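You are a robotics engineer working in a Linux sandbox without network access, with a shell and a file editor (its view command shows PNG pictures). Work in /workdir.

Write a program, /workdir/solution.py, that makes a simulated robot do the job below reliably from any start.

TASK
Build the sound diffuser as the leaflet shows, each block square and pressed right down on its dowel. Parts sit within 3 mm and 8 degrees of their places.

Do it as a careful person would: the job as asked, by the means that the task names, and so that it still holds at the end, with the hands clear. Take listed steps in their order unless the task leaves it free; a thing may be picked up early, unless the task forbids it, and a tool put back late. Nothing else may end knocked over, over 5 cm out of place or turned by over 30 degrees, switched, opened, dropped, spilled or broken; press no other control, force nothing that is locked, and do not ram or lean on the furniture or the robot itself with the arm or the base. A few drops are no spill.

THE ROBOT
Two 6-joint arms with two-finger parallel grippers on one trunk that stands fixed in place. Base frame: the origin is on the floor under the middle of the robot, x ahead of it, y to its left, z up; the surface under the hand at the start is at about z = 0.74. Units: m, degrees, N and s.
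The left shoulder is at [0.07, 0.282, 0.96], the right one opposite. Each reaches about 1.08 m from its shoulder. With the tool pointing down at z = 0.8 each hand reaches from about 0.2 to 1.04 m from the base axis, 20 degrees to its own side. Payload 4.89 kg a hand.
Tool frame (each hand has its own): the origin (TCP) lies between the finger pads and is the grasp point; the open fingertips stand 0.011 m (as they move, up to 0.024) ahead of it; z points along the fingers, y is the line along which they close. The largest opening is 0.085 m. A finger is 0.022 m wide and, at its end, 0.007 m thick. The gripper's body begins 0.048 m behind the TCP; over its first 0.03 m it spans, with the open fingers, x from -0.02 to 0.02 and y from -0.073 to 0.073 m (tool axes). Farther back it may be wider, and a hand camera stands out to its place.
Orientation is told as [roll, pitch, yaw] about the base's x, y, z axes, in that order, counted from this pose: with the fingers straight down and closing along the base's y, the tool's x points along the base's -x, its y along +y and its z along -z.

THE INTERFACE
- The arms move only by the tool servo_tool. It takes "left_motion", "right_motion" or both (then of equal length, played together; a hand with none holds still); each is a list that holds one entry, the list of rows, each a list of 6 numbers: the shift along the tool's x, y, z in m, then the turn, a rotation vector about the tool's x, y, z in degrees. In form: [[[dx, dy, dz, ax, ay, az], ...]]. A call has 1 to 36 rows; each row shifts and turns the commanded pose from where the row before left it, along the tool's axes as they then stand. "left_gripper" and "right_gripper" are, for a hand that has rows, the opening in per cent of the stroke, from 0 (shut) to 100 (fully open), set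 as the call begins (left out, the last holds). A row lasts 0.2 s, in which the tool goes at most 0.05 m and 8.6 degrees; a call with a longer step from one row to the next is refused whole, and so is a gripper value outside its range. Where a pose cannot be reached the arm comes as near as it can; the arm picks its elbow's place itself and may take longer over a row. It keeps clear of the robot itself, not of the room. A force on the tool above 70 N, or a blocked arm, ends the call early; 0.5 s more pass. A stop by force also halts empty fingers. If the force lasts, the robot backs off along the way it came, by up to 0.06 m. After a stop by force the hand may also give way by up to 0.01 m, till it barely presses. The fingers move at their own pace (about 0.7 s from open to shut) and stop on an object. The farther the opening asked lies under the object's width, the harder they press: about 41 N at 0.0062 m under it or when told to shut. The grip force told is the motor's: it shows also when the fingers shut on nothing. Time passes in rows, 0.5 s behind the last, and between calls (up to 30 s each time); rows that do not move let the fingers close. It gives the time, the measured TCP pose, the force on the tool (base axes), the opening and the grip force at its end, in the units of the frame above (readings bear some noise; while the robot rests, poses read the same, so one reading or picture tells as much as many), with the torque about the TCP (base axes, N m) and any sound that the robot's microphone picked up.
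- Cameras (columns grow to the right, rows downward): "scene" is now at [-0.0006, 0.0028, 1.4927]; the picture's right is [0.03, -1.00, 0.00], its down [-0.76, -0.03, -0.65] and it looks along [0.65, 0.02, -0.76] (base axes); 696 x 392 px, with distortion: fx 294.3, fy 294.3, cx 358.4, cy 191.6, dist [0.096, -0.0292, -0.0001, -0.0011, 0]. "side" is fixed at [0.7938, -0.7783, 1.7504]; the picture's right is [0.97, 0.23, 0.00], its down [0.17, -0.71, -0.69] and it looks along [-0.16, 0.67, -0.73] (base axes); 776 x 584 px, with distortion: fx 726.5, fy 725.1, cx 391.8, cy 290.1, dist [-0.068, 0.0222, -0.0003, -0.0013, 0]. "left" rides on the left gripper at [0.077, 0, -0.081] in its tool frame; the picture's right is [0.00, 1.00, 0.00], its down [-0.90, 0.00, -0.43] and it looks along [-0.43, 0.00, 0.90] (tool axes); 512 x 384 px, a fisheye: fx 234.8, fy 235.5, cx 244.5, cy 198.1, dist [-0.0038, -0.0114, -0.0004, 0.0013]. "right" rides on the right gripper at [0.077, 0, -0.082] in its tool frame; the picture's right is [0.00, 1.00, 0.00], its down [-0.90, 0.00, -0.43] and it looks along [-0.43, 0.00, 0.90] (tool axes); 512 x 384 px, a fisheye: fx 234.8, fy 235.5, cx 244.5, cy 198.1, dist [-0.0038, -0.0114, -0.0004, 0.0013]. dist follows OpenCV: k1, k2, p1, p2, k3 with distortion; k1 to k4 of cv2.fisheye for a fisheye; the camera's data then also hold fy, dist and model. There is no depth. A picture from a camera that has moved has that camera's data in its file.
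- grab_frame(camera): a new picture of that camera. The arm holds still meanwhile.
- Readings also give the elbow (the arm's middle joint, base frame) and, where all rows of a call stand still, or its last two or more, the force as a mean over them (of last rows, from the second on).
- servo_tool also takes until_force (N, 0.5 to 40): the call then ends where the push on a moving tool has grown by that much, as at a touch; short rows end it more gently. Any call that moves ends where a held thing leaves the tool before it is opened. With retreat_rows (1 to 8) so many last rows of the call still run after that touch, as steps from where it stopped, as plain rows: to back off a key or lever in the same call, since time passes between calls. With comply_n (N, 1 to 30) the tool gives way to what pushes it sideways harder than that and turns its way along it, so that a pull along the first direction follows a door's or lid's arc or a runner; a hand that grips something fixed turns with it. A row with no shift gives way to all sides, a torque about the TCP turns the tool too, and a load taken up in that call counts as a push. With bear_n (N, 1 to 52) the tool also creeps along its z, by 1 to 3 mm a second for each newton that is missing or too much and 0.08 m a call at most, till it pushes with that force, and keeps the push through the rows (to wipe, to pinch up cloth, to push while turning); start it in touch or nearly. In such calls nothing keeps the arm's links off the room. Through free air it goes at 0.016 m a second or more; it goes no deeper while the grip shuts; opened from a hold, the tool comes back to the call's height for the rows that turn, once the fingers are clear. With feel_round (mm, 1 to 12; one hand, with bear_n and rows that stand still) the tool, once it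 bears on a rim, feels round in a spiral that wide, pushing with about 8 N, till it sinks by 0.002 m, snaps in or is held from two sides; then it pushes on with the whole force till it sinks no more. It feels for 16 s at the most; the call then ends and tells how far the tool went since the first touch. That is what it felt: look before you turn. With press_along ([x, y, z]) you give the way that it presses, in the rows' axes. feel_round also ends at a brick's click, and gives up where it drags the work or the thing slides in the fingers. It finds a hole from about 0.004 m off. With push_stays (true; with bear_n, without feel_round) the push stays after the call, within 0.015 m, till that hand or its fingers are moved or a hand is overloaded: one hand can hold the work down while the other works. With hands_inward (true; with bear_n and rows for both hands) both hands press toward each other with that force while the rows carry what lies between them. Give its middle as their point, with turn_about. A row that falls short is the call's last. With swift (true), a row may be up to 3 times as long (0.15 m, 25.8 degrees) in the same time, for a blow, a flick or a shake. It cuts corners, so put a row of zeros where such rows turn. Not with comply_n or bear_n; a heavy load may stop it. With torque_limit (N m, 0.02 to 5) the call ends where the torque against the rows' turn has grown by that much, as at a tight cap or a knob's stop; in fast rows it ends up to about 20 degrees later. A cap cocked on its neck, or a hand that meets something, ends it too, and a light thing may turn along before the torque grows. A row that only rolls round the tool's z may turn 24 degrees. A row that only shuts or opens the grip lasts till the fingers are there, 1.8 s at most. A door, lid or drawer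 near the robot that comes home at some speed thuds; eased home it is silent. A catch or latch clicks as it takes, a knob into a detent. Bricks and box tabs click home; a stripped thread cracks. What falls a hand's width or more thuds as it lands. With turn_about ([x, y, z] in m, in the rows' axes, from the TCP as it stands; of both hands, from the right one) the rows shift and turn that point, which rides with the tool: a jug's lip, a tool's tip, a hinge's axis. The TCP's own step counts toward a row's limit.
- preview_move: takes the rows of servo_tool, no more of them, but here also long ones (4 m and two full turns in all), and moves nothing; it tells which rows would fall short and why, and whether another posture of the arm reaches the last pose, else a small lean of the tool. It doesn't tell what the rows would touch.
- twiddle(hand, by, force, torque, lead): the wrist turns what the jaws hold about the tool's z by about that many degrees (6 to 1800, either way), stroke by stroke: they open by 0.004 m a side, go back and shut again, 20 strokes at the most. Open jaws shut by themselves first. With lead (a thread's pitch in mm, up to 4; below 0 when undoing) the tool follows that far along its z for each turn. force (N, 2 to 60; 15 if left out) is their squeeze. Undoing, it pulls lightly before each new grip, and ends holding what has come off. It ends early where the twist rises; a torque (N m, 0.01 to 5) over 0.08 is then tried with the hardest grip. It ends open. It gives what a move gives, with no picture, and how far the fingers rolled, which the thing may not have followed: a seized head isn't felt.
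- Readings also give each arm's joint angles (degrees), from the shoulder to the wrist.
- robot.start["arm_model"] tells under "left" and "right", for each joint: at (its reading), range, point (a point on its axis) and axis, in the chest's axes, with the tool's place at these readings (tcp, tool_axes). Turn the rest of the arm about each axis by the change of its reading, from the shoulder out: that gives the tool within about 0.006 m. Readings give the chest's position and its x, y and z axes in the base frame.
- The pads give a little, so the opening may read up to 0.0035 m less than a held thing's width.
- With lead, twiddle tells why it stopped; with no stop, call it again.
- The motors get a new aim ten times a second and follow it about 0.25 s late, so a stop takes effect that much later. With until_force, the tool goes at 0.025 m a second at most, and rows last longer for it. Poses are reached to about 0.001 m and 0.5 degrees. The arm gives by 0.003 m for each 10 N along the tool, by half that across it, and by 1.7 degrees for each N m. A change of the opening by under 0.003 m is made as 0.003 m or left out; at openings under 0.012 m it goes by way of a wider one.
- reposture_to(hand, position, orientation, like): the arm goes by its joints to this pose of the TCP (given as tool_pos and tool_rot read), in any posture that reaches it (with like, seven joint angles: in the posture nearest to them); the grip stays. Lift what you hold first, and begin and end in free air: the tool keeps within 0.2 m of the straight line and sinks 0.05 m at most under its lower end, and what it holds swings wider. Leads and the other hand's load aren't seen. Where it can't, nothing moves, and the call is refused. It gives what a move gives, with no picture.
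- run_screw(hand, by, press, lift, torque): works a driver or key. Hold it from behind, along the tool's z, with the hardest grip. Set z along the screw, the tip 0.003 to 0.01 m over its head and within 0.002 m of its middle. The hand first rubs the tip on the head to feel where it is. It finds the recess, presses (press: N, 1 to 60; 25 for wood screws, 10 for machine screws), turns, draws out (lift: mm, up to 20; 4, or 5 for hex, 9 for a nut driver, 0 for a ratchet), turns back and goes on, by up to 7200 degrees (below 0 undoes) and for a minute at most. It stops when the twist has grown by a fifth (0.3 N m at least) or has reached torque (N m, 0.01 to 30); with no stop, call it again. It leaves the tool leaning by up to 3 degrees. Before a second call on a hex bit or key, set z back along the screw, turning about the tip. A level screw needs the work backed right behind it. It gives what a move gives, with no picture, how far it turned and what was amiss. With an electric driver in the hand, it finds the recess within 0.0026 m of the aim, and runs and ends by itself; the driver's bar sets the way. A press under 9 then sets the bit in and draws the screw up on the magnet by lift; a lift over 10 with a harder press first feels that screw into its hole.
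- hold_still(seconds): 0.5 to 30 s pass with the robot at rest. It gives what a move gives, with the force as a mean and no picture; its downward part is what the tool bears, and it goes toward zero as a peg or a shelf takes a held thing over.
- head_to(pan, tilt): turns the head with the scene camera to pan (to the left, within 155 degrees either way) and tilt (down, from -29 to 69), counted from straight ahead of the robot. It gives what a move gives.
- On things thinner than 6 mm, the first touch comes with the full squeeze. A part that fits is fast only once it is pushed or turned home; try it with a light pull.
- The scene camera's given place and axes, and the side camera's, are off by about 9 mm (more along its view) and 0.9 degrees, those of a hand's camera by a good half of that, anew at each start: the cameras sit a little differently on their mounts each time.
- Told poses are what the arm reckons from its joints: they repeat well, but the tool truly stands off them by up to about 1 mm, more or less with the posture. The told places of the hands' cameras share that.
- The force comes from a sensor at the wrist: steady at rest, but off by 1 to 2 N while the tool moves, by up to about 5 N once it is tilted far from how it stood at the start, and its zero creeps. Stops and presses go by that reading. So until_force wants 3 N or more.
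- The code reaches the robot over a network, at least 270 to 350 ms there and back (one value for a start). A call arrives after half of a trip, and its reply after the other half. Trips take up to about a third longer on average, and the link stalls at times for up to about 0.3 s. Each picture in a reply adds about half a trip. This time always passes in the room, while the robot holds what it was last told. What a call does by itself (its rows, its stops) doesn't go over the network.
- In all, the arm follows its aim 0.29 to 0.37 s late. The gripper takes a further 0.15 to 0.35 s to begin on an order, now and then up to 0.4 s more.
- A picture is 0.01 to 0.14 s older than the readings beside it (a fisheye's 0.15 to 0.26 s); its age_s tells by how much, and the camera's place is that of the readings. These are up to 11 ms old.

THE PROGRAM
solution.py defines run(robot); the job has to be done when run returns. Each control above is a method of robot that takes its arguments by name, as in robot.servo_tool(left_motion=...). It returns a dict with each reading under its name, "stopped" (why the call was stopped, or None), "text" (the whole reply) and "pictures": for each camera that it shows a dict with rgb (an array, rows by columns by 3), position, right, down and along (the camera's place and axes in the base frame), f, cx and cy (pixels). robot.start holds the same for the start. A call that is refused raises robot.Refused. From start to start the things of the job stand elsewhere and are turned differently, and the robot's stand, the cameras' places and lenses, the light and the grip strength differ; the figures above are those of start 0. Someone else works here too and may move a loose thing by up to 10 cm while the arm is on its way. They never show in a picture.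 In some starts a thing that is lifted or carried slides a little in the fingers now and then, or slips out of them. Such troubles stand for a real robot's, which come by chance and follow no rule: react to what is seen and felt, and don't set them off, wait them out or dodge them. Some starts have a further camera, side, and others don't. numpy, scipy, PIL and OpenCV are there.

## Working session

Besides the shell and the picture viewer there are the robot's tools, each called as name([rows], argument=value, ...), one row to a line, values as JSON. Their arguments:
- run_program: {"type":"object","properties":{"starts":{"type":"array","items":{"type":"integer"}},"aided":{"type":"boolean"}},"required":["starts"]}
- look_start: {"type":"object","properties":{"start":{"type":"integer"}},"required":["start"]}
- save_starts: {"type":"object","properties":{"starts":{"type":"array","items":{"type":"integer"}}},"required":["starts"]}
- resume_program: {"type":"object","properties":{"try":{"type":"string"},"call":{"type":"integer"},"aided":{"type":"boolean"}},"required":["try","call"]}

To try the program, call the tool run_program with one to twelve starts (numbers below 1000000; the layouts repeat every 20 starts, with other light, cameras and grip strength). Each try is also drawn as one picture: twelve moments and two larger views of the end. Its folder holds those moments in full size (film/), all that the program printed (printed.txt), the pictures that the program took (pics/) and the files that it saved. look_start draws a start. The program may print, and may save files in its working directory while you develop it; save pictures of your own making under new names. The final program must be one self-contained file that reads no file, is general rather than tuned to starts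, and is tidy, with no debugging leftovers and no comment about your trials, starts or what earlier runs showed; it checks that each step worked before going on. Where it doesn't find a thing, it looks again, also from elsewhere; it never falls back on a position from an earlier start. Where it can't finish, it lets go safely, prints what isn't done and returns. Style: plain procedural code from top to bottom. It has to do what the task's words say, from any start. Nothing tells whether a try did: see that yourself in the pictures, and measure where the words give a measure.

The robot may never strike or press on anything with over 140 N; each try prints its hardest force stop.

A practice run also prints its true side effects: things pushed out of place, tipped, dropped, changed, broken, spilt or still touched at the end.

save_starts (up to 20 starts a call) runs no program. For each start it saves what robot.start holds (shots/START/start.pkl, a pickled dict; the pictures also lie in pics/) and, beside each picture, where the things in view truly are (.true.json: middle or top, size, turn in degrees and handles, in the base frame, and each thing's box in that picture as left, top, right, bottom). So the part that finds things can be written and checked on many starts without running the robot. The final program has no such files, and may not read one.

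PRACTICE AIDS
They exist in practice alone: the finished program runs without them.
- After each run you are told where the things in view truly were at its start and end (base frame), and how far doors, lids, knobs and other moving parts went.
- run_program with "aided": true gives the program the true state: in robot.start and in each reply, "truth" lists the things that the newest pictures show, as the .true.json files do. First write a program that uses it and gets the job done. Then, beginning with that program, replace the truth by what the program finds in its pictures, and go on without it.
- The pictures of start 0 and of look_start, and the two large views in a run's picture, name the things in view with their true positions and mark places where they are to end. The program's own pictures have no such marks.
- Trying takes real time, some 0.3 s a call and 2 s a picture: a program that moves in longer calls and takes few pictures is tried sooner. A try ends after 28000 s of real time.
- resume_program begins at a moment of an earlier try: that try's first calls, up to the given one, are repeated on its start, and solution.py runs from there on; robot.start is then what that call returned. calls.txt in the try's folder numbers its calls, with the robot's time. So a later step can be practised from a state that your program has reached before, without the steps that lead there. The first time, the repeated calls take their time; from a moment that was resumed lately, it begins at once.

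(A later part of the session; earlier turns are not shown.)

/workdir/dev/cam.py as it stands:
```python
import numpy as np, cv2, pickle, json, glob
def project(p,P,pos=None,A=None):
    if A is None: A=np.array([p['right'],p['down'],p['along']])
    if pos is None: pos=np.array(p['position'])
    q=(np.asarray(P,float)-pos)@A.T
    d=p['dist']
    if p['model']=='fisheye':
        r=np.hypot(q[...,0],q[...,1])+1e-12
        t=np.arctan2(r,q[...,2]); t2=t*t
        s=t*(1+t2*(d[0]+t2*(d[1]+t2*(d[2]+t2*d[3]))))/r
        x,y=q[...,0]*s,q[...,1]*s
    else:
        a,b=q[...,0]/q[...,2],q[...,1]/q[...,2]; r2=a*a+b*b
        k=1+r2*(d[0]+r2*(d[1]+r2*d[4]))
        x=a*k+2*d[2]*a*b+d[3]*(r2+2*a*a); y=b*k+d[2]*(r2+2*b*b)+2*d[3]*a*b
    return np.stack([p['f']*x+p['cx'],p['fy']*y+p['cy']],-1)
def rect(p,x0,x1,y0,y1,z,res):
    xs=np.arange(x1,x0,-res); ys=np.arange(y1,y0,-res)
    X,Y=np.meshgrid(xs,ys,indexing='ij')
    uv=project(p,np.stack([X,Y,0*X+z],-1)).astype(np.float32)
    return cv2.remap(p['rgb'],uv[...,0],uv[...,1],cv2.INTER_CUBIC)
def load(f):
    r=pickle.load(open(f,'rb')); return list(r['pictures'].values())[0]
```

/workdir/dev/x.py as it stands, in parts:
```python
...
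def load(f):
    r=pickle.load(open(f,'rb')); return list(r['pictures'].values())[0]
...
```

run_program(starts=[0,3,8,12,7,15], aided=true)

```text
start 0: the program ran to its end; ended at 59 s after 34 calls; force stops 0; side effects: none; picture: runs/003_start0/film.png
truly, at the start (base frame, m): yellow diffuser block middle [0.558, 0.21, 0.755], turned -68.0 degrees; yellow diffuser block middle [0.493, 0.056, 0.755], turned -134.0 degrees; yellow diffuser block middle [0.442, 0.207, 0.755], turned -104.0 degrees; orange diffuser block middle [0.656, 0.33, 0.767], turned -104.0 degrees; orange diffuser block middle [0.576, -0.168, 0.767], turned -64.0 degrees; orange diffuser block middle [0.711, 0.414, 0.759], turned -109.0 degrees; orange diffuser block middle [0.656, -0.186, 0.759], turned -125.0 degrees; teal diffuser block middle [0.874, 0.379, 0.759], turned 15.0 degrees; teal diffuser block middle [0.844, -0.16, 0.759], turned 151.0 degrees; teal diffuser block middle [0.667, 0.241, 0.759], turned 166.0 degrees; teal diffuser block middle [0.646, -0.077, 0.78], turned -97.0 degrees; grey diffuser block middle [0.738, 0.247, 0.792], turned -93.0 degrees; grey diffuser block middle [0.73, -0.03, 0.759], turned 11.0 degrees; grey diffuser block middle [0.736, 0.309, 0.792], turned -108.0 degrees; grey diffuser block middle [0.743, -0.116, 0.792], turned -113.0 degrees; diffuser leaflet middle [0.914, 0.111, 0.873], turned -93.0 degrees
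truly, at the end (base frame, m): yellow diffuser block middle [0.558, 0.21, 0.755], turned -68.0 degrees; yellow diffuser block middle [0.493, 0.056, 0.755], turned -134.0 degrees; yellow diffuser block middle [0.442, 0.207, 0.755], turned -104.0 degrees; orange diffuser block middle [0.656, 0.33, 0.767], turned -104.0 degrees; orange diffuser block middle [0.576, -0.168, 0.767], turned -64.0 degrees; orange diffuser block middle [0.711, 0.414, 0.759], turned -109.0 degrees; orange diffuser block middle [0.656, -0.186, 0.759], turned -125.0 degrees; teal diffuser block middle [0.874, 0.379, 0.759], turned 15.0 degrees; teal diffuser block middle [0.844, -0.16, 0.759], turned 151.0 degrees; teal diffuser block middle [0.667, 0.241, 0.759], turned 166.0 degrees; teal diffuser block middle [0.646, -0.077, 0.78], turned -97.0 degrees; grey diffuser block middle [0.738, 0.247, 0.792], turned -93.0 degrees; grey diffuser block middle [0.73, -0.03, 0.759], turned 11.0 degrees; grey diffuser block middle [0.736, 0.309, 0.792], turned -108.0 degrees; grey diffuser block middle [0.743, -0.116, 0.792], turned -113.0 degrees; preamp valve middle [0.615, -0.492, 0.775], turned -90.0 degrees
1.01] [-8. 10. -0.] {} -> [0.7499, 0.35, 1.0094] [-8.0, 10.1, -0.1] F [-0.1, 1.1, 0.2] [-0.11, -0.03, 0.05] gap 0.0853 0.1 None t 6.6 1.2
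go left [0.55 0.09 1.01] [ 0. 10.  0.] {} -> [0.5499, 0.09, 1.0094] [-0.2, 9.8, -0.1] F [0.3, -0.3, 0.3] [0.05, 0.03, 0.0] gap 0.0853 0.0 None t 9.8 1.1
go left [0.7  0.09 0.98] [0. 0. 0.] {} -> [0.7006, 0.0903, 0.9794] [-0.2, 0.2, -0.2] F [0.1, 0.3, -0.7] [-0.06, 0.0, 0.01] gap 0.0853 0.1 None t 12.1 0.9
go left [0.7  0.09 0.88] [0. 0. 0.] {} -> [0.7003, 0.09, 0.8802] [-0.2, 0.1, -0.2] F [0.3, 0.0, -0.2] [0.0, 0.03, 0.01] gap 0.0853 0.1 None t 14.2 0.7
go left [0.67 0.12 0.88] [ 0.  0. 90.] {} -> [0.6703, 0.12, 0.8799] [-0.1, 0.0, 90.0] F [0.4, -0.2, 0.2] [0.02, 0.05, 0.01] gap 0.0853 0.1 None t 18.1 1.6
go left [0.67 0.06 0.88] [  0.   0. -90.] {} -> [0.6705, 0.06, 0.8794] [-0.1, 0.1, -90.0] F [0.8, 0.4, -0.4] [-0.06, 0.11, 0.01] gap 0.0853 0.1 None t 24.3 2.5
go left [0.67 0.09 0.88] [ 0. 25.  0.] {} -> [0.6705, 0.0896, 0.8801] [0.0, 25.1, -0.2] F [-0.2, -0.2, 0.2] [0.06, -0.05, 0.0] gap 0.0853 0.0 None t 28.8 2.0
go left [0.64 0.15 0.89] [-20.   0.   0.] {} -> [0.6406, 0.1503, 0.8897] [-20.2, 0.0, -0.1] F [0.6, 0.7, -0.5] [-0.1, 0.06, -0.03] gap 0.0853 0.0 None t 31.4 0.9
go left [ 0.57 -0.09  0.98] [-10.   0.   0.] {} -> [0.5696, -0.0898, 0.9796] [-9.8, 0.0, 0.1] F [0.7, 0.9, 0.2] [-0.11, 0.09, -0.02] gap 0.0853 0.0 None t 34.1 1.2
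go left [0.47 0.31 1.04] [0. 0. 0.] {} -> [0.4702, 0.3104, 1.0402] [-0.2, -0.2, 0.1] F [0.5, 0.0, -0.1] [-0.01, 0.06, -0.01] gap 0.0853 0.1 None t 37.7 1.4
go right [ 0.51 -0.17  1.01] [ 0. 10.  0.] {} -> [0.5095, -0.1692, 1.0092] [-0.2, 9.9, 0.0] F [0.8, 0.2, 0.5] [-0.03, 0.1, 0.01] gap 0.0853 0.1 None t 39.9 1.2
go right [ 0.77 -0.19  1.01] [0. 5. 0.] {} -> [0.7704, -0.1893, 1.0096] [-0.2, 5.1, 0.1] F [0.5, 0.3, -0.1] [-0.06, 0.08, 0.02] gap 0.0853 0.0 None t 42.7 0.9
go right [0.65 0.04 0.94] [0. 0. 0.] {} -> [0.6501, 0.0404, 0.9397] [0.2, 0.0, 0.0] F [0.4, -0.1, 0.0] [0.01, 0.05, 0.0] gap 0.0853 0.1 None t 45.4 1.2
go right [0.67 0.09 0.89] [15.  0. 90.] {} -> [0.6693, 0.0906, 0.8899] [15.2, 0.0, 90.1] F [0.9, 0.3, 1.0] [-0.03, 0.1, 0.03] gap 0.0853 0.0 None t 49.7 1.7
go right [0.67 0.04 0.89] [  0.   0. -45.] {} -> [0.6697, 0.0403, 0.8896] [0.1, 0.0, -45.0] F [0.6, 0.4, 0.0] [-0.05, 0.09, 0.0] gap 0.0853 0.1 None t 55.0 2.4
go right [ 0.45 -0.35  1.05] [0. 0. 0.] {} -> [0.4492, -0.3489, 1.0495] [-0.1, -0.2, -0.2] F [0.3, 0.4, -0.2] [-0.05, 0.04, 0.02] gap 0.0853 0.1 None t 58.8 1.5

start 3: the program ran to its end; ended at 64 s after 34 calls; force stops 0; side effects: none; picture: runs/003_start3/film.png
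truly, at the start (base frame, m): yellow diffuser block middle [0.609, 0.319, 0.755], turned -118.0 degrees; yellow diffuser block middle [0.693, -0.059, 0.755], turned 168.0 degrees; yellow diffuser block middle [0.67, 0.42, 0.755], turned -101.0 degrees; orange diffuser block middle [0.801, 0.438, 0.767], turned -98.0 degrees; orange diffuser block middle [0.767, -0.045, 0.767], turned -56.0 degrees; orange diffuser block middle [0.869, 0.492, 0.759], turned 11.0 degrees; orange diffuser block middle [0.661, -0.119, 0.767], turned -95.0 degrees; teal diffuser block middle [0.917, 0.426, 0.78], turned -90.0 degrees; teal diffuser block middle [0.896, -0.132, 0.759], turned -144.0 degrees; teal diffuser block middle [0.755, 0.349, 0.78], turned -97.0 degrees; teal diffuser block middle [0.701, 0.075, 0.78], turned -121.0 degrees; grey diffuser block middle [0.886, 0.354, 0.792], turned -75.0 degrees; grey diffuser block middle [0.839, 0.057, 0.759], turned 8.0 degrees; grey diffuser block middle [0.816, 0.343, 0.792], turned -83.0 degrees; grey diffuser block middle [0.856, -0.02, 0.792], turned -84.0 degrees; preamp valve middle [0.715, -0.392, 0.775], turned -90.0 degrees
truly, at the end (base frame, m): yellow diffuser block middle [0.609, 0.319, 0.755], turned -118.0 degrees; yellow diffuser block middle [0.693, -0.059, 0.755], turned 168.0 degrees; yellow diffuser block middle [0.67, 0.42, 0.755], turned -101.0 degrees; orange diffuser block middle [0.801, 0.438, 0.767], turned -98.0 degrees; orange diffuser block middle [0.767, -0.045, 0.767], turned -56.0 degrees; orange diffuser block middle [0.869, 0.492, 0.759], turned 11.0 degrees; orange diffuser block middle [0.661, -0.119, 0.767], turned -95.0 degrees; teal diffuser block middle [0.917, 0.426, 0.78], turned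 -90.0 degrees; teal diffuser block middle [0.896, -0.132, 0.759], turned -144.0 degrees; teal diffuser block middle [0.755, 0.349, 0.78], turned -97.0 degrees; teal diffuser block middle [0.701, 0.075, 0.78], turned -121.0 degrees; grey diffuser block middle [0.886, 0.354, 0.792], turned -75.0 degrees; grey diffuser block middle [0.839, 0.057, 0.759], turned 8.0 degrees; grey diffuser block middle [0.816, 0.343, 0.792], turned -83.0 degrees; grey diffuser block middle [0.856, -0.02, 0.792], turned -84.0 degrees; preamp valve middle [0.715, -0.392, 0.775], turned -90.0 degrees
.2, 9.9, 0.0] F [-0.3, 0.2, 0.4] [-0.01, -0.05, 0.03] gap 0.0851 0.1 None t 7.6 1.1
go left [0.643 0.186 1.01 ] [ 0. 10.  0.] {} -> [0.6428, 0.1858, 1.01] [0.1, 10.0, -0.2] F [0.2, 0.5, 0.4] [-0.06, 0.02, 0.02] gap 0.0851 0.0 None t 10.9 1.4
go left [0.793 0.186 0.98 ] [0. 0. 0.] {} -> [0.7933, 0.1855, 0.98] [-0.2, 0.1, -0.2] F [-0.3, -0.1, 0.0] [-0.01, -0.03, 0.0] gap 0.0851 0.0 None t 13.4 1.2
go left [0.793 0.186 0.88 ] [0. 0. 0.] {} -> [0.7932, 0.1863, 0.8803] [-0.2, 0.0, -0.2] F [-0.1, -0.1, 0.2] [0.03, 0.0, 0.02] gap 0.0851 0.1 None t 15.8 0.8
go left [0.763 0.216 0.88 ] [ 0.  0. 90.] {} -> [0.7632, 0.2159, 0.8806] [0.2, 0.1, 90.0] F [0.1, -0.3, 0.1] [0.04, 0.01, 0.0] gap 0.0851 0.1 None t 19.9 1.5
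go left [0.763 0.156 0.88 ] [  0.   0. -90.] {} -> [0.7635, 0.1558, 0.8803] [0.1, 0.2, -90.1] F [0.0, 0.2, 0.0] [-0.04, 0.03, 0.01] gap 0.0851 0.0 None t 26.2 2.3
go left [0.763 0.186 0.88 ] [ 0. 25.  0.] {} -> [0.7629, 0.1859, 0.88] [0.0, 24.8, 0.0] F [-0.4, 0.2, 0.7] [-0.03, -0.07, 0.03] gap 0.0851 0.1 None t 31.0 2.1
go left [0.733 0.246 0.89 ] [-20.   0.   0.] {} -> [0.7331, 0.2457, 0.8897] [-19.9, 0.2, -0.2] F [-0.9, -0.5, 0.0] [0.07, -0.1, 0.06] gap 0.0851 0.1 None t 33.7 1.1
go left [0.663 0.006 0.98 ] [-10.   0.   0.] {} -> [0.6625, 0.0056, 0.9803] [-10.0, 0.2, 0.0] F [-0.8, 0.1, 0.0] [-0.01, -0.08, 0.01] gap 0.0851 0.1 None t 36.7 1.2
go left [0.563 0.406 1.04 ] [0. 0. 0.] {} -> [0.5633, 0.4061, 1.0407] [0.1, 0.0, 0.0] F [-0.3, -0.3, -0.2] [0.04, -0.04, 0.01] gap 0.0851 0.1 None t 40.4 1.6
go right [ 0.603 -0.074  1.01 ] [ 0. 10.  0.] {} -> [0.6027, -0.0741, 1.0097] [0.1, 10.0, 0.0] F [-0.7, -1.1, -0.6] [0.11, -0.09, 0.0] gap 0.0851 0.0 None t 43.2 1.1
go right [ 0.8167 -0.1128  1.01  ] [0. 5. 0.] {} -> [0.8168, -0.1139, 1.0096] [0.1, 5.1, 0.1] F [0.3, -0.6, -0.4] [0.1, 0.04, 0.01] gap 0.0851 0.1 None t 46.0 1.1
go right [0.7275 0.1234 0.94  ] [0. 0. 0.] {} -> [0.7272, 0.1235, 0.9399] [0.0, -0.1, 0.0] F [0.1, -0.6, 0.1] [0.09, 0.0, 0.01] gap 0.0851 0.1 None t 48.9 0.9
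go right [0.6797 0.1142 0.89  ] [15.  0. 90.] {} -> [0.6799, 0.1142, 0.8901] [15.0, 0.0, 90.3] F [0.0, -1.4, 0.0] [0.19, 0.0, -0.04] gap 0.0851 0.1 None t 53.4 2.1
go right [0.7473 0.1236 0.89  ] [  0.   0. -45.] {} -> [0.7476, 0.1239, 0.8902] [0.2, 0.1, -44.9] F [-0.4, 0.1, -0.2] [0.0, -0.06, 0.02] gap 0.0851 0.0 None t 58.9 2.6
go right [ 0.45 -0.35  1.05] [0. 0. 0.] {} -> [0.4491, -0.3494, 1.0489] [0.0, 0.0, 0.1] F [0.1, 0.1, -0.6] [0.0, 0.03, 0.01] gap 0.0851 0.2 None t 63.2 1.9

start 8: the program ran to its end; ended at 65 s after 34 calls; force stops 0; side effects: none; picture: runs/003_start8/film.png
truly, at the start (base frame, m): yellow diffuser block middle [0.451, 0.115, 0.755], turned -72.0 degrees; yellow diffuser block middle [0.499, -0.002, 0.755], turned -57.0 degrees; yellow diffuser block middle [0.492, 0.245, 0.755], turned -99.0 degrees; orange diffuser block middle [0.658, 0.317, 0.767], turned -87.0 degrees; orange diffuser block middle [0.556, -0.142, 0.767], turned -126.0 degrees; orange diffuser block middle [0.797, 0.48, 0.759], turned 132.0 degrees; orange diffuser block middle [0.64, -0.197, 0.759], turned -105.0 degrees; teal diffuser block middle [0.768, 0.332, 0.759], turned -33.0 degrees; teal diffuser block middle [0.738, -0.268, 0.759], turned -4.0 degrees; teal diffuser block middle [0.67, 0.259, 0.78], turned -79.0 degrees; teal diffuser block middle [0.641, -0.032, 0.761], turned -105.0 degrees; grey diffuser block middle [0.733, 0.244, 0.792], turned -116.0 degrees; grey diffuser block middle [0.735, -0.076, 0.792], turned -83.0 degrees; grey diffuser block middle [0.657, 0.379, 0.792], turned -87.0 degrees; grey diffuser block middle [0.738, -0.141, 0.792], turned -96.0 degrees; diffuser leaflet middle [0.888, 0.051,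 0.873], turned -85.0 degrees
truly, at the end (base frame, m): yellow diffuser block middle [0.451, 0.115, 0.755], turned -72.0 degrees; yellow diffuser block middle [0.499, -0.002, 0.755], turned -57.0 degrees; yellow diffuser block middle [0.492, 0.245, 0.755], turned -99.0 degrees; orange diffuser block middle [0.658, 0.317, 0.767], turned -87.0 degrees; orange diffuser block middle [0.556, -0.142, 0.767], turned -126.0 degrees; orange diffuser block middle [0.797, 0.48, 0.759], turned 132.0 degrees; orange diffuser block middle [0.64, -0.197, 0.759], turned -105.0 degrees; teal diffuser block middle [0.768, 0.332, 0.759], turned -33.0 degrees; teal diffuser block middle [0.738, -0.268, 0.759], turned -4.0 degrees; teal diffuser block middle [0.67, 0.259, 0.78], turned -79.0 degrees; teal diffuser block middle [0.641, -0.032, 0.761], turned -105.0 degrees; grey diffuser block middle [0.733, 0.244, 0.792], turned -116.0 degrees; grey diffuser block middle [0.735, -0.076, 0.792], turned -83.0 degrees; grey diffuser block middle [0.657, 0.379, 0.792], turned -87.0 degrees; grey diffuser block middle [0.738, -0.141, 0.792], turned -96.0 degrees; preamp valve middle [0.615, -0.492, 0.775], turned -90.0 degrees
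0.2, -0.8, -0.2] [0.07, 0.03, -0.05] gap 0.0851 0.1 None t 8.0 1.2
go left [0.547 0.09  1.01 ] [ 0. 10.  0.] {} -> [0.5473, 0.0901, 1.0092] [-0.1, 10.0, -0.1] F [0.6, 0.0, -0.9] [-0.01, 0.11, -0.01] gap 0.0851 0.1 None t 11.4 1.2
go left [0.697 0.09  0.98 ] [0. 0. 0.] {} -> [0.6967, 0.09, 0.9798] [0.0, -0.1, -0.1] F [-0.3, -0.4, 0.0] [0.04, -0.02, 0.01] gap 0.0851 0.0 None t 14.0 1.2
go left [0.697 0.09  0.88 ] [0. 0. 0.] {} -> [0.6969, 0.0896, 0.8796] [0.0, -0.1, -0.1] F [0.2, -0.2, 0.5] [0.04, 0.03, 0.01] gap 0.0851 0.1 None t 16.5 0.9
go left [0.667 0.12  0.88 ] [ 0.  0. 90.] {} -> [0.6668, 0.1199, 0.8797] [-0.2, -0.1, 90.2] F [-0.1, -0.4, -0.7] [0.08, -0.02, 0.0] gap 0.0851 0.0 None t 20.8 1.6
go left [0.667 0.06  0.88 ] [  0.   0. -90.] {} -> [0.6671, 0.0601, 0.8796] [-0.2, -0.1, -90.2] F [0.3, -0.4, 0.3] [0.04, 0.06, 0.01] gap 0.0851 0.0 None t 27.2 2.6
go left [0.667 0.09  0.88 ] [ 0. 25.  0.] {} -> [0.6668, 0.0897, 0.8801] [0.0, 25.0, -0.3] F [0.1, 0.0, -0.2] [-0.05, 0.01, -0.02] gap 0.0851 0.0 None t 32.1 1.8
go left [0.637 0.15  0.89 ] [-20.   0.   0.] {} -> [0.6376, 0.1497, 0.8902] [-19.9, 0.2, -0.3] F [0.2, -1.3, 0.3] [0.18, 0.03, -0.06] gap 0.0851 0.1 None t 34.9 1.4
go left [ 0.567 -0.09   0.98 ] [-10.   0.   0.] {} -> [0.5664, -0.0899, 0.9795] [-9.9, -0.1, -0.1] F [-0.9, -0.2, 0.3] [0.03, -0.1, 0.0] gap 0.0851 0.1 None t 38.0 1.0
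go left [0.467 0.31  1.04 ] [0. 0. 0.] {} -> [0.4677, 0.3103, 1.0394] [-0.1, 0.1, -0.1] F [0.8, -0.4, -0.1] [0.06, 0.11, 0.0] gap 0.0851 0.1 None t 41.8 1.3
go right [ 0.507 -0.17   1.01 ] [ 0. 10.  0.] {} -> [0.5066, -0.1699, 1.0104] [0.0, 9.8, -0.1] F [-0.5, -0.4, 0.2] [0.05, -0.1, -0.02] gap 0.0851 0.0 None t 44.1 0.9
go right [ 0.767 -0.19   1.01 ] [0. 5. 0.] {} -> [0.7671, -0.1897, 1.0102] [0.1, 5.0, 0.0] F [-0.6, -0.1, 0.1] [0.0, -0.11, -0.03] gap 0.0851 0.2 None t 47.1 1.0
go right [0.647 0.04  0.94 ] [0. 0. 0.] {} -> [0.6473, 0.0401, 0.94] [-0.1, 0.1, -0.2] F [-0.1, -0.4, 0.7] [0.05, -0.05, -0.01] gap 0.0851 0.2 None t 50.2 1.4
go right [0.667 0.09  0.89 ] [15.  0. 90.] {} -> [0.6669, 0.09, 0.8902] [15.1, 0.0, 89.9] F [-1.0, -0.2, 0.6] [0.03, -0.18, -0.03] gap 0.0851 0.1 None t 54.9 1.6
go right [0.667 0.04  0.89 ] [  0.   0. -45.] {} -> [0.6669, 0.0405, 0.8896] [0.2, 0.0, -45.1] F [-0.6, 0.1, 0.1] [-0.01, -0.09, -0.02] gap 0.0851 0.1 None t 60.6 2.9
go right [ 0.45 -0.35  1.05] [0. 0. 0.] {} -> [0.4493, -0.3494, 1.0499] [0.0, 0.2, -0.1] F [-0.2, 0.5, -0.3] [-0.07, -0.05, 0.0] gap 0.0851 0.1 None t 64.5 1.6

start 12: the program ran to its end; ended at 66 s after 34 calls; force stops 0; side effects: none; picture: runs/003_start12/film.png
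truly, at the start (base frame, m): yellow diffuser block middle [0.469, 0.199, 0.755], turned -90.0 degrees; yellow diffuser block middle [0.449, 0.074, 0.755], turned -163.0 degrees; yellow diffuser block middle [0.544, 0.438, 0.755], turned -17.0 degrees; orange diffuser block middle [0.614, 0.366, 0.767], turned -100.0 degrees; orange diffuser block middle [0.538, -0.104, 0.767], turned -96.0 degrees; orange diffuser block middle [0.738, 0.479, 0.759], turned 41.0 degrees; orange diffuser block middle [0.59, -0.232, 0.759], turned 124.0 degrees; teal diffuser block middle [0.814, 0.356, 0.78], turned -76.0 degrees; teal diffuser block middle [0.64, -0.156, 0.78], turned -72.0 degrees; teal diffuser block middle [0.607, 0.277, 0.759], turned -11.0 degrees; teal diffuser block middle [0.585, -0.002, 0.759], turned -71.0 degrees; grey diffuser block middle [0.76, 0.28, 0.792], turned -59.0 degrees; grey diffuser block middle [0.691, -0.023, 0.792], turned -83.0 degrees; grey diffuser block middle [0.681, 0.349, 0.792], turned -98.0 degrees; grey diffuser block middle [0.706, -0.088, 0.792], turned -81.0 degrees; diffuser leaflet middle [0.852, 0.021, 0.873], turned -87.0 degrees
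truly, at the end (base frame, m): yellow diffuser block middle [0.469, 0.199, 0.755], turned -90.0 degrees; yellow diffuser block middle [0.449, 0.074, 0.755], turned -163.0 degrees; yellow diffuser block middle [0.544, 0.438, 0.755], turned -17.0 degrees; orange diffuser block middle [0.614, 0.366, 0.767], turned -100.0 degrees; orange diffuser block middle [0.538, -0.104, 0.767], turned -96.0 degrees; orange diffuser block middle [0.738, 0.479, 0.759], turned 41.0 degrees; orange diffuser block middle [0.59, -0.232, 0.759], turned 124.0 degrees; teal diffuser block middle [0.814, 0.356, 0.78], turned -76.0 degrees; teal diffuser block middle [0.64, -0.156, 0.78], turned -72.0 degrees; teal diffuser block middle [0.607, 0.277, 0.759], turned -11.0 degrees; teal diffuser block middle [0.585, -0.002, 0.759], turned -71.0 degrees; grey diffuser block middle [0.76, 0.28, 0.792], turned -59.0 degrees; grey diffuser block middle [0.691, -0.023, 0.792], turned -83.0 degrees; grey diffuser block middle [0.681, 0.349, 0.792], turned -98.0 degrees; grey diffuser block middle [0.706, -0.088, 0.792], turned -81.0 degrees; preamp valve middle [0.565, -0.442, 0.775], turned -90.0 degrees
978, 1.0098] [-7.8, 10.0, -0.1] F [0.6, -0.1, 0.7] [0.05, 0.07, -0.02] gap 0.0851 0.1 None t 7.5 1.0
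go left [0.502 0.138 1.01 ] [ 0. 10.  0.] {} -> [0.5015, 0.1379, 1.01] [0.1, 10.0, 0.0] F [0.6, 0.9, 0.1] [-0.1, 0.09, 0.02] gap 0.0851 0.0 None t 11.0 1.2
go left [0.652 0.138 0.98 ] [0. 0. 0.] {} -> [0.6526, 0.138, 0.9801] [0.2, 0.1, 0.0] F [0.1, 0.1, 0.0] [-0.01, 0.02, 0.0] gap 0.0851 0.0 None t 13.6 0.8
go left [0.652 0.138 0.88 ] [0. 0. 0.] {} -> [0.6515, 0.1375, 0.8803] [0.2, 0.0, 0.0] F [0.1, -0.2, 0.4] [0.03, 0.01, 0.0] gap 0.0851 0.0 None t 16.1 0.8
go left [0.622 0.168 0.88 ] [ 0.  0. 90.] {} -> [0.6218, 0.168, 0.8802] [0.1, 0.1, 89.8] F [0.8, -0.1, -0.3] [0.02, 0.11, -0.01] gap 0.0851 0.1 None t 20.5 1.6
go left [0.622 0.108 0.88 ] [  0.   0. -90.] {} -> [0.6216, 0.1082, 0.88] [0.0, 0.1, -90.2] F [0.3, 0.2, -0.2] [-0.02, 0.04, -0.01] gap 0.0851 0.1 None t 27.0 2.3
go left [0.622 0.138 0.88 ] [ 0. 25.  0.] {} -> [0.6221, 0.1386, 0.8803] [-0.2, 24.8, -0.3] F [0.4, 0.1, -0.2] [0.0, 0.1, 0.0] gap 0.0851 0.1 None t 31.9 1.9
go left [0.592 0.198 0.89 ] [-20.   0.   0.] {} -> [0.5917, 0.1982, 0.8908] [-20.1, 0.0, -0.3] F [0.6, -0.4, 0.0] [0.07, 0.11, -0.04] gap 0.0851 0.1 None t 34.7 1.4
go left [ 0.522 -0.042  0.98 ] [-10.   0.   0.] {} -> [0.521, -0.0415, 0.9799] [-9.8, 0.2, -0.1] F [0.6, 0.3, 0.1] [-0.02, 0.1, -0.02] gap 0.0851 0.0 None t 37.8 1.3
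go left [0.422 0.358 1.04 ] [0. 0. 0.] {} -> [0.4218, 0.3586, 1.0406] [0.2, -0.1, -0.1] F [0.7, -0.6, -0.3] [0.09, 0.09, -0.02] gap 0.0851 0.0 None t 41.7 1.4
go right [ 0.462 -0.122  1.01 ] [ 0. 10.  0.] {} -> [0.4616, -0.1223, 1.0099] [0.0, 10.0, 0.0] F [-0.3, -0.5, 0.4] [0.09, -0.08, -0.01] gap 0.0851 0.0 None t 44.2 1.0
go right [ 0.722 -0.142  1.01 ] [0. 5. 0.] {} -> [0.7226, -0.1422, 1.0095] [-0.2, 5.1, 0.0] F [-0.4, -0.1, 0.1] [0.01, -0.07, 0.0] gap 0.0851 0.0 None t 47.3 1.2
go right [0.602 0.088 0.94 ] [0. 0. 0.] {} -> [0.6019, 0.0882, 0.9392] [0.0, 0.3, -0.1] F [0.2, -0.6, 0.1] [0.09, 0.03, 0.01] gap 0.0851 0.1 None t 50.3 1.1
go right [0.622 0.138 0.89 ] [15.  0. 90.] {} -> [0.6219, 0.1378, 0.8897] [15.1, 0.0, 90.0] F [-0.5, -0.6, 0.1] [0.11, -0.08, -0.02] gap 0.0851 0.1 None t 55.0 1.7
go right [0.622 0.088 0.89 ] [  0.   0. -45.] {} -> [0.6218, 0.088, 0.8896] [0.0, 0.0, -45.1] F [0.1, 0.0, 0.1] [0.0, 0.02, 0.0] gap 0.0851 0.0 None t 60.7 2.6
go right [ 0.45 -0.35  1.05] [0. 0. 0.] {} -> [0.4492, -0.35, 1.0491] [-0.2, 0.2, -0.1] F [0.4, 0.8, 0.2] [-0.1, 0.04, 0.0] gap 0.0851 0.1 None t 65.1 1.9

start 7: the program ran to its end; ended at 59 s after 34 calls; force stops 0; side effects: none; picture: runs/003_start7/film.png
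truly, at the start (base frame, m): yellow diffuser block middle [0.578, 0.221, 0.755], turned -69.0 degrees; yellow diffuser block middle [0.508, 0.016, 0.755], turned 17.0 degrees; yellow diffuser block middle [0.56, 0.343, 0.755], turned -125.0 degrees; orange diffuser block middle [0.651, 0.306, 0.767], turned -112.0 degrees; orange diffuser block middle [0.494, -0.102, 0.759], turned -83.0 degrees; orange diffuser block middle [0.592, 0.408, 0.767], turned -82.0 degrees; orange diffuser block middle [0.67, -0.165, 0.759], turned 157.0 degrees; teal diffuser block middle [0.73, 0.405, 0.759], turned -139.0 degrees; teal diffuser block middle [0.801, -0.237, 0.759], turned 52.0 degrees; teal diffuser block middle [0.639, 0.24, 0.78], turned -88.0 degrees; teal diffuser block middle [0.646, -0.088, 0.78], turned -81.0 degrees; grey diffuser block middle [0.717, 0.202, 0.792], turned -13.0 degrees; grey diffuser block middle [0.735, -0.039, 0.759], turned -24.0 degrees; grey diffuser block middle [0.719, 0.3, 0.792], turned -107.0 degrees; grey diffuser block middle [0.752, -0.126, 0.792], turned -66.0 degrees; preamp valve middle [0.615, -0.492, 0.775], turned -90.0 degrees
truly, at the end (base frame, m): yellow diffuser block middle [0.578, 0.221, 0.755], turned -69.0 degrees; yellow diffuser block middle [0.508, 0.016, 0.755], turned 17.0 degrees; yellow diffuser block middle [0.56, 0.343, 0.755], turned -125.0 degrees; orange diffuser block middle [0.651, 0.306, 0.767], turned -112.0 degrees; orange diffuser block middle [0.494, -0.102, 0.759], turned -83.0 degrees; orange diffuser block middle [0.592, 0.408, 0.767], turned -82.0 degrees; orange diffuser block middle [0.67, -0.165, 0.759], turned 157.0 degrees; teal diffuser block middle [0.73, 0.405, 0.759], turned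 -139.0 degrees; teal diffuser block middle [0.801, -0.237, 0.759], turned 52.0 degrees; teal diffuser block middle [0.639, 0.24, 0.78], turned -88.0 degrees; teal diffuser block middle [0.646, -0.088, 0.78], turned -81.0 degrees; grey diffuser block middle [0.717, 0.202, 0.792], turned -13.0 degrees; grey diffuser block middle [0.735, -0.039, 0.759], turned -24.0 degrees; grey diffuser block middle [0.719, 0.3, 0.792], turned -107.0 degrees; grey diffuser block middle [0.752, -0.126, 0.792], turned -66.0 degrees; preamp valve middle [0.615, -0.492, 0.775], turned -90.0 degrees
 9.9, 0.2] F [0.2, -0.2, 0.3] [0.06, 0.01, -0.01] gap 0.0851 0.0 None t 6.8 1.0
go left [0.55  0.084 1.01 ] [ 0. 10.  0.] {} -> [0.55, 0.0833, 1.0098] [-0.1, 10.1, -0.1] F [0.1, -0.1, -0.5] [0.05, 0.03, 0.0] gap 0.0851 0.0 None t 9.9 1.4
go left [0.7   0.084 0.98 ] [0. 0. 0.] {} -> [0.7006, 0.0838, 0.9792] [0.0, 0.2, -0.1] F [-0.3, 0.0, -0.5] [0.02, -0.04, 0.01] gap 0.0851 0.0 None t 12.2 0.9
go left [0.7   0.084 0.88 ] [0. 0. 0.] {} -> [0.7003, 0.0837, 0.8798] [0.0, 0.1, -0.1] F [0.0, 0.0, 0.2] [0.0, -0.01, 0.0] gap 0.0851 0.1 None t 14.4 0.9
go left [0.67  0.114 0.88 ] [ 0.  0. 90.] {} -> [0.6707, 0.114, 0.8799] [-0.1, 0.1, 89.9] F [0.4, -0.3, -0.1] [0.05, 0.05, -0.01] gap 0.0851 0.1 None t 18.3 1.4
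go left [0.67  0.054 0.88 ] [  0.   0. -90.] {} -> [0.6702, 0.0537, 0.8794] [-0.1, 0.1, -89.9] F [0.0, -0.1, -0.3] [0.02, 0.0, 0.0] gap 0.0851 0.1 None t 24.4 3.2
go left [0.67  0.084 0.88 ] [ 0. 25.  0.] {} -> [0.6697, 0.0841, 0.8801] [0.1, 25.1, 0.0] F [0.8, -0.5, -0.4] [0.12, 0.14, -0.04] gap 0.0851 0.0 None t 29.0 2.0
go left [0.64  0.144 0.89 ] [-20.   0.   0.] {} -> [0.6401, 0.144, 0.8899] [-20.2, 0.0, -0.3] F [0.4, -0.1, 0.3] [0.05, 0.04, -0.01] gap 0.0851 0.1 None t 31.5 1.1
go left [ 0.57  -0.096  0.98 ] [-10.   0.   0.] {} -> [0.5697, -0.0957, 0.9795] [-10.0, 0.1, -0.1] F [0.5, -0.3, -0.1] [0.06, 0.07, -0.01] gap 0.0851 0.0 None t 34.2 1.2
go left [0.47  0.304 1.04 ] [0. 0. 0.] {} -> [0.4702, 0.304, 1.0399] [0.1, -0.1, -0.1] F [-0.5, -0.2, -0.3] [0.05, -0.08, -0.01] gap 0.0851 0.1 None t 37.7 1.2
go right [ 0.51  -0.176  1.01 ] [ 0. 10.  0.] {} -> [0.5098, -0.1761, 1.0094] [-0.1, 10.1, 0.1] F [0.2, -0.6, -0.3] [0.08, 0.03, -0.03] gap 0.0851 0.0 None t 39.8 1.1
go right [ 0.77  -0.196  1.01 ] [0. 5. 0.] {} -> [0.7705, -0.1963, 1.0094] [0.0, 5.0, 0.1] F [0.1, 0.1, -0.8] [0.0, 0.02, 0.01] gap 0.0851 0.1 None t 42.5 1.2
go right [0.65  0.034 0.94 ] [0. 0. 0.] {} -> [0.6495, 0.0341, 0.9397] [-0.2, -0.1, -0.1] F [0.5, -0.7, -0.4] [0.1, 0.07, 0.0] gap 0.0851 0.1 None t 45.2 1.0
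go right [0.67  0.084 0.89 ] [15.  0. 90.] {} -> [0.6694, 0.0835, 0.8898] [14.9, 0.0, 90.2] F [0.4, -1.0, -0.8] [0.13, 0.07, -0.03] gap 0.0851 0.0 None t 49.6 1.5
go right [0.67  0.034 0.89 ] [  0.   0. -45.] {} -> [0.6699, 0.0335, 0.8902] [0.0, 0.1, -45.0] F [0.4, -0.3, -0.5] [0.05, 0.05, 0.01] gap 0.0851 0.0 None t 54.9 2.1
go right [ 0.45 -0.35  1.05] [0. 0. 0.] {} -> [0.4488, -0.3498, 1.0491] [-0.1, 0.0, -0.1] F [0.3, -0.2, -0.6] [0.04, 0.05, 0.0] gap 0.0851 0.1 None t 58.7 1.9

start 15: the program ran to its end; ended at 61 s after 34 calls; force stops 0; side effects: none; picture: runs/003_start15/film.png
truly, at the start (base frame, m): yellow diffuser block middle [0.576, 0.174, 0.755], turned -98.0 degrees; yellow diffuser block middle [0.62, -0.069, 0.755], turned 44.0 degrees; yellow diffuser block middle [0.688, 0.231, 0.755], turned -52.0 degrees; orange diffuser block middle [0.752, 0.317, 0.767], turned -74.0 degrees; orange diffuser block middle [0.726, -0.163, 0.767], turned -118.0 degrees; orange diffuser block middle [0.659, 0.416, 0.767], turned -106.0 degrees; orange diffuser block middle [0.769, -0.307, 0.759], turned 106.0 degrees; teal diffuser block middle [0.914, 0.375, 0.759], turned -100.0 degrees; teal diffuser block middle [0.925, -0.224, 0.759], turned -56.0 degrees; teal diffuser block middle [0.758, 0.244, 0.78], turned -84.0 degrees; teal diffuser block middle [0.728, -0.051, 0.759], turned 36.0 degrees; grey diffuser block middle [0.829, 0.223, 0.759], turned 27.0 degrees; grey diffuser block middle [0.82, -0.047, 0.759], turned -160.0 degrees; grey diffuser block middle [0.846, 0.315, 0.792], turned -75.0 degrees; grey diffuser block middle [0.84, -0.133, 0.792], turned -101.0 degrees
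truly, at the end (base frame, m): yellow diffuser block middle [0.576, 0.174, 0.755], turned -98.0 degrees; yellow diffuser block middle [0.62, -0.069, 0.755], turned 44.0 degrees; yellow diffuser block middle [0.688, 0.231, 0.755], turned -52.0 degrees; orange diffuser block middle [0.752, 0.317, 0.767], turned -74.0 degrees; orange diffuser block middle [0.726, -0.163, 0.767], turned -118.0 degrees; orange diffuser block middle [0.659, 0.416, 0.767], turned -106.0 degrees; orange diffuser block middle [0.769, -0.307, 0.759], turned 106.0 degrees; teal diffuser block middle [0.914, 0.375, 0.759], turned -100.0 degrees; teal diffuser block middle [0.925, -0.224, 0.759], turned -56.0 degrees; teal diffuser block middle [0.758, 0.244, 0.78], turned -84.0 degrees; teal diffuser block middle [0.728, -0.051, 0.759], turned 36.0 degrees; grey diffuser block middle [0.829, 0.223, 0.759], turned 27.0 degrees; grey diffuser block middle [0.82, -0.047, 0.759], turned -160.0 degrees; grey diffuser block middle [0.846, 0.315, 0.792], turned -75.0 degrees; grey diffuser block middle [0.84, -0.133, 0.792], turned -101.0 degrees; preamp valve middle [0.715, -0.492, 0.775], turned -90.0 degrees
-0.2, 1.0] [0.05, 0.02, 0.0] gap 0.0853 0.0 None t 6.8 1.0
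go left [0.646 0.093 1.01 ] [ 0. 10.  0.] {} -> [0.6454, 0.0931, 1.0098] [0.1, 10.0, -0.1] F [0.0, 0.6, 0.7] [-0.08, -0.01, 0.0] gap 0.0853 0.1 None t 10.0 1.1
go left [0.796 0.093 0.98 ] [0. 0. 0.] {} -> [0.7954, 0.0929, 0.9789] [-0.2, 0.2, -0.1] F [0.1, 0.2, -0.1] [-0.02, 0.02, -0.01] gap 0.0853 0.1 None t 12.5 0.9
go left [0.796 0.093 0.88 ] [0. 0. 0.] {} -> [0.796, 0.0929, 0.879] [-0.2, 0.1, -0.1] F [0.6, -0.3, -0.1] [0.04, 0.08, 0.0] gap 0.0853 0.1 None t 14.7 0.7
go left [0.766 0.123 0.88 ] [ 0.  0. 90.] {} -> [0.7657, 0.1226, 0.8796] [-0.2, 0.0, 90.2] F [0.2, 0.5, -0.2] [-0.06, 0.01, -0.02] gap 0.0853 0.0 None t 18.7 1.7
go left [0.766 0.063 0.88 ] [  0.   0. -90.] {} -> [0.7658, 0.0629, 0.8793] [-0.1, 0.1, -90.1] F [0.1, 0.4, 0.2] [-0.06, 0.02, -0.01] gap 0.0853 0.0 None t 24.9 2.2
go left [0.7569 0.0972 0.88  ] [ 0. 25.  0.] {} -> [0.7567, 0.0974, 0.8796] [-0.1, 25.1, -0.2] F [0.4, 0.8, 1.1] [-0.07, -0.01, 0.02] gap 0.0853 0.0 None t 29.5 2.0
go left [0.736 0.153 0.89 ] [-20.   0.   0.] {} -> [0.7359, 0.1532, 0.8897] [-20.0, 0.3, -0.3] F [0.5, -0.7, 0.6] [0.13, 0.05, 0.0] gap 0.0853 0.0 None t 32.1 1.0
go left [ 0.666 -0.087  0.98 ] [-10.   0.   0.] {} -> [0.6648, -0.0861, 0.9795] [-9.9, 0.1, -0.1] F [0.2, -0.3, 0.7] [0.09, 0.04, 0.01] gap 0.0853 0.1 None t 34.8 1.1
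go left [0.566 0.313 1.04 ] [0. 0. 0.] {} -> [0.566, 0.3135, 1.0403] [-0.2, -0.1, -0.2] F [0.4, -0.1, -0.2] [0.0, 0.03, -0.02] gap 0.0853 0.1 None t 38.4 1.6
go right [ 0.606 -0.167  1.01 ] [ 0. 10.  0.] {} -> [0.6057, -0.1672, 1.01] [-0.3, 10.1, 0.0] F [-0.7, 0.2, 0.4] [-0.05, -0.12, -0.04] gap 0.0853 0.1 None t 40.8 1.4
go right [ 0.8468 -0.1926  1.01  ] [0. 5. 0.] {} -> [0.8475, -0.1929, 1.0099] [0.1, 5.1, 0.1] F [-1.0, 0.3, -0.4] [-0.04, -0.14, -0.03] gap 0.0853 0.1 None t 43.6 0.9
go right [0.746 0.043 0.94 ] [0. 0. 0.] {} -> [0.7458, 0.043, 0.9405] [-0.1, -0.2, -0.1] F [-0.7, -0.1, 0.3] [0.01, -0.11, -0.02] gap 0.0853 0.1 None t 46.4 1.1
go right [0.7256 0.0636 0.89  ] [15.  0. 90.] {} -> [0.7257, 0.0632, 0.8904] [15.2, 0.1, 90.2] F [-0.7, 0.2, 0.5] [-0.03, -0.12, -0.03] gap 0.0853 0.0 None t 50.9 1.5
go right [0.766 0.043 0.89 ] [  0.   0. -45.] {} -> [0.7657, 0.043, 0.8903] [0.0, 0.1, -45.0] F [-0.7, 0.4, 0.0] [-0.06, -0.08, -0.02] gap 0.0853 0.2 None t 56.3 2.1
go right [ 0.45 -0.35  1.05] [0. 0. 0.] {} -> [0.4496, -0.3499, 1.05] [0.0, 0.0, -0.1] F [-0.7, -0.1, -0.1] [0.01, -0.09, -0.01] gap 0.0853 0.1 None t 60.3 1.6
```

```bash
cd /workdir; cat dev/lib1.py dev/cam.py > dev/x.py; cat >> dev/x.py <<'E'
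np.set_printoptions(precision=2,suppress=True,linewidth=200)
sh=pickle.load(open('runs/003_start0/shots.pkl','rb'))
for d in sh[:-1]:
    A=np.array([d['right'],d['down'],d['along']]); o=[]
    for k in ('tool','aim'):
        p,R=d[k]
        M=A@R; N=np.array([[0,1,0],[-0.9026,0,-0.4305],[-0.4305,0,0.9026]])
        o+= [1000*R.T@(d['position']-p),Rot.from_matrix(N.T@M).as_rotvec(degrees=True)]
    print(d['cam'],d['name'],*o,d['age_s'])
ims=[cv2.resize(d['rgb'][:,:,::-1],(448,336),interpolation=cv2.INTER_AREA) for d in pickle.load(open('runs/003_start8/shots.pkl','rb'))]
cv2.imwrite('dev/a.png',np.vstack([np.hstack(ims[i:i+4]) for i in range(0,16,4)]))
E
python3 dev/x.py
```

```text
left s0 [ 75.64  -0.35 -82.32] [-0.07 -0.02 -0.12] [ 75.94  -1.   -82.26] [ 0.01 -0.02 -0.03] 0.257
left s1 [ 75.99  -0.43 -82.79] [-0.07  0.04 -0.05] [ 75.82  -0.26 -82.34] [-0.05 -0.07 -0.13] 0.235
left s2 [ 75.54  -0.19 -82.45] [-0.15 -0.06 -0.12] [ 75.82   0.2  -81.57] [-0.33  0.14 -0.22] 0.25
left c0 [ 75.69  -0.65 -82.23] [-0.02  0.04 -0.01] [ 74.8   0.2 -81.9] [-0.22 -0.16 -0.21] 0.251
left c1 [ 75.84  -0.35 -82.07] [-0.03 -0.04 -0.01] [ 75.4   0.2 -82.4] [-0.23 -0.14 -0.21] 0.261
left c2 [ 77.5   -1.34 -82.3 ] [ 0.03 -0.09 -0.11] [ 77.5  -1.5 -82.2] [-0.07 -0.09 -0.11] 0.254
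left c3 [ 76.64   1.06 -82.37] [ 0.    0.04 -0.03] [ 76.5   1.7 -81.9] [-0.1  -0.06 -0.03] 0.248
left c4 [ 76.18  -0.12 -82.47] [ 0.02  0.02 -0.07] [ 75.62  -0.4  -82.91] [ 0.1  -0.08 -0.25] 0.232
left c5 [ 75.85  -0.88 -81.94] [-0.01 -0.03 -0.04] [ 75.2   -0.08 -81.8 ] [-0.21 -0.07 -0.13] 0.24
left s3 [ 75.58  -0.26 -82.16] [-0.13 -0.03 -0.05] [ 76.    -0.41 -81.77] [ 0.07 -0.01  0.05] 0.261
right s4 [ 77.72  -0.39 -82.36] [ 0.    0.   -0.05] [ 78.22   0.7  -81.35] [-0.2   0.1  -0.05] 0.203
right s5 [ 77.71   0.14 -82.12] [-0.01  0.02 -0.08] [ 77.13   1.   -81.89] [-0.22 -0.08  0.02] 0.215
right c0 [ 77.4   -0.01 -82.4 ] [-0.06 -0.03 -0.09] [ 77.3   0.1 -82.1] [ 0.14 -0.03 -0.09] 0.196
right c1 [ 76.94   0.68 -82.09] [ 0.   -0.03 -0.1 ] [ 76.3    0.92 -81.85] [ 0.2  -0.05 -0.01] 0.2
right c2 [ 77.36  -0.28 -82.2 ] [0.01 0.08 0.01] [ 77.78  -0.42 -81.8 ] [0.11 0.08 0.01] 0.212
```

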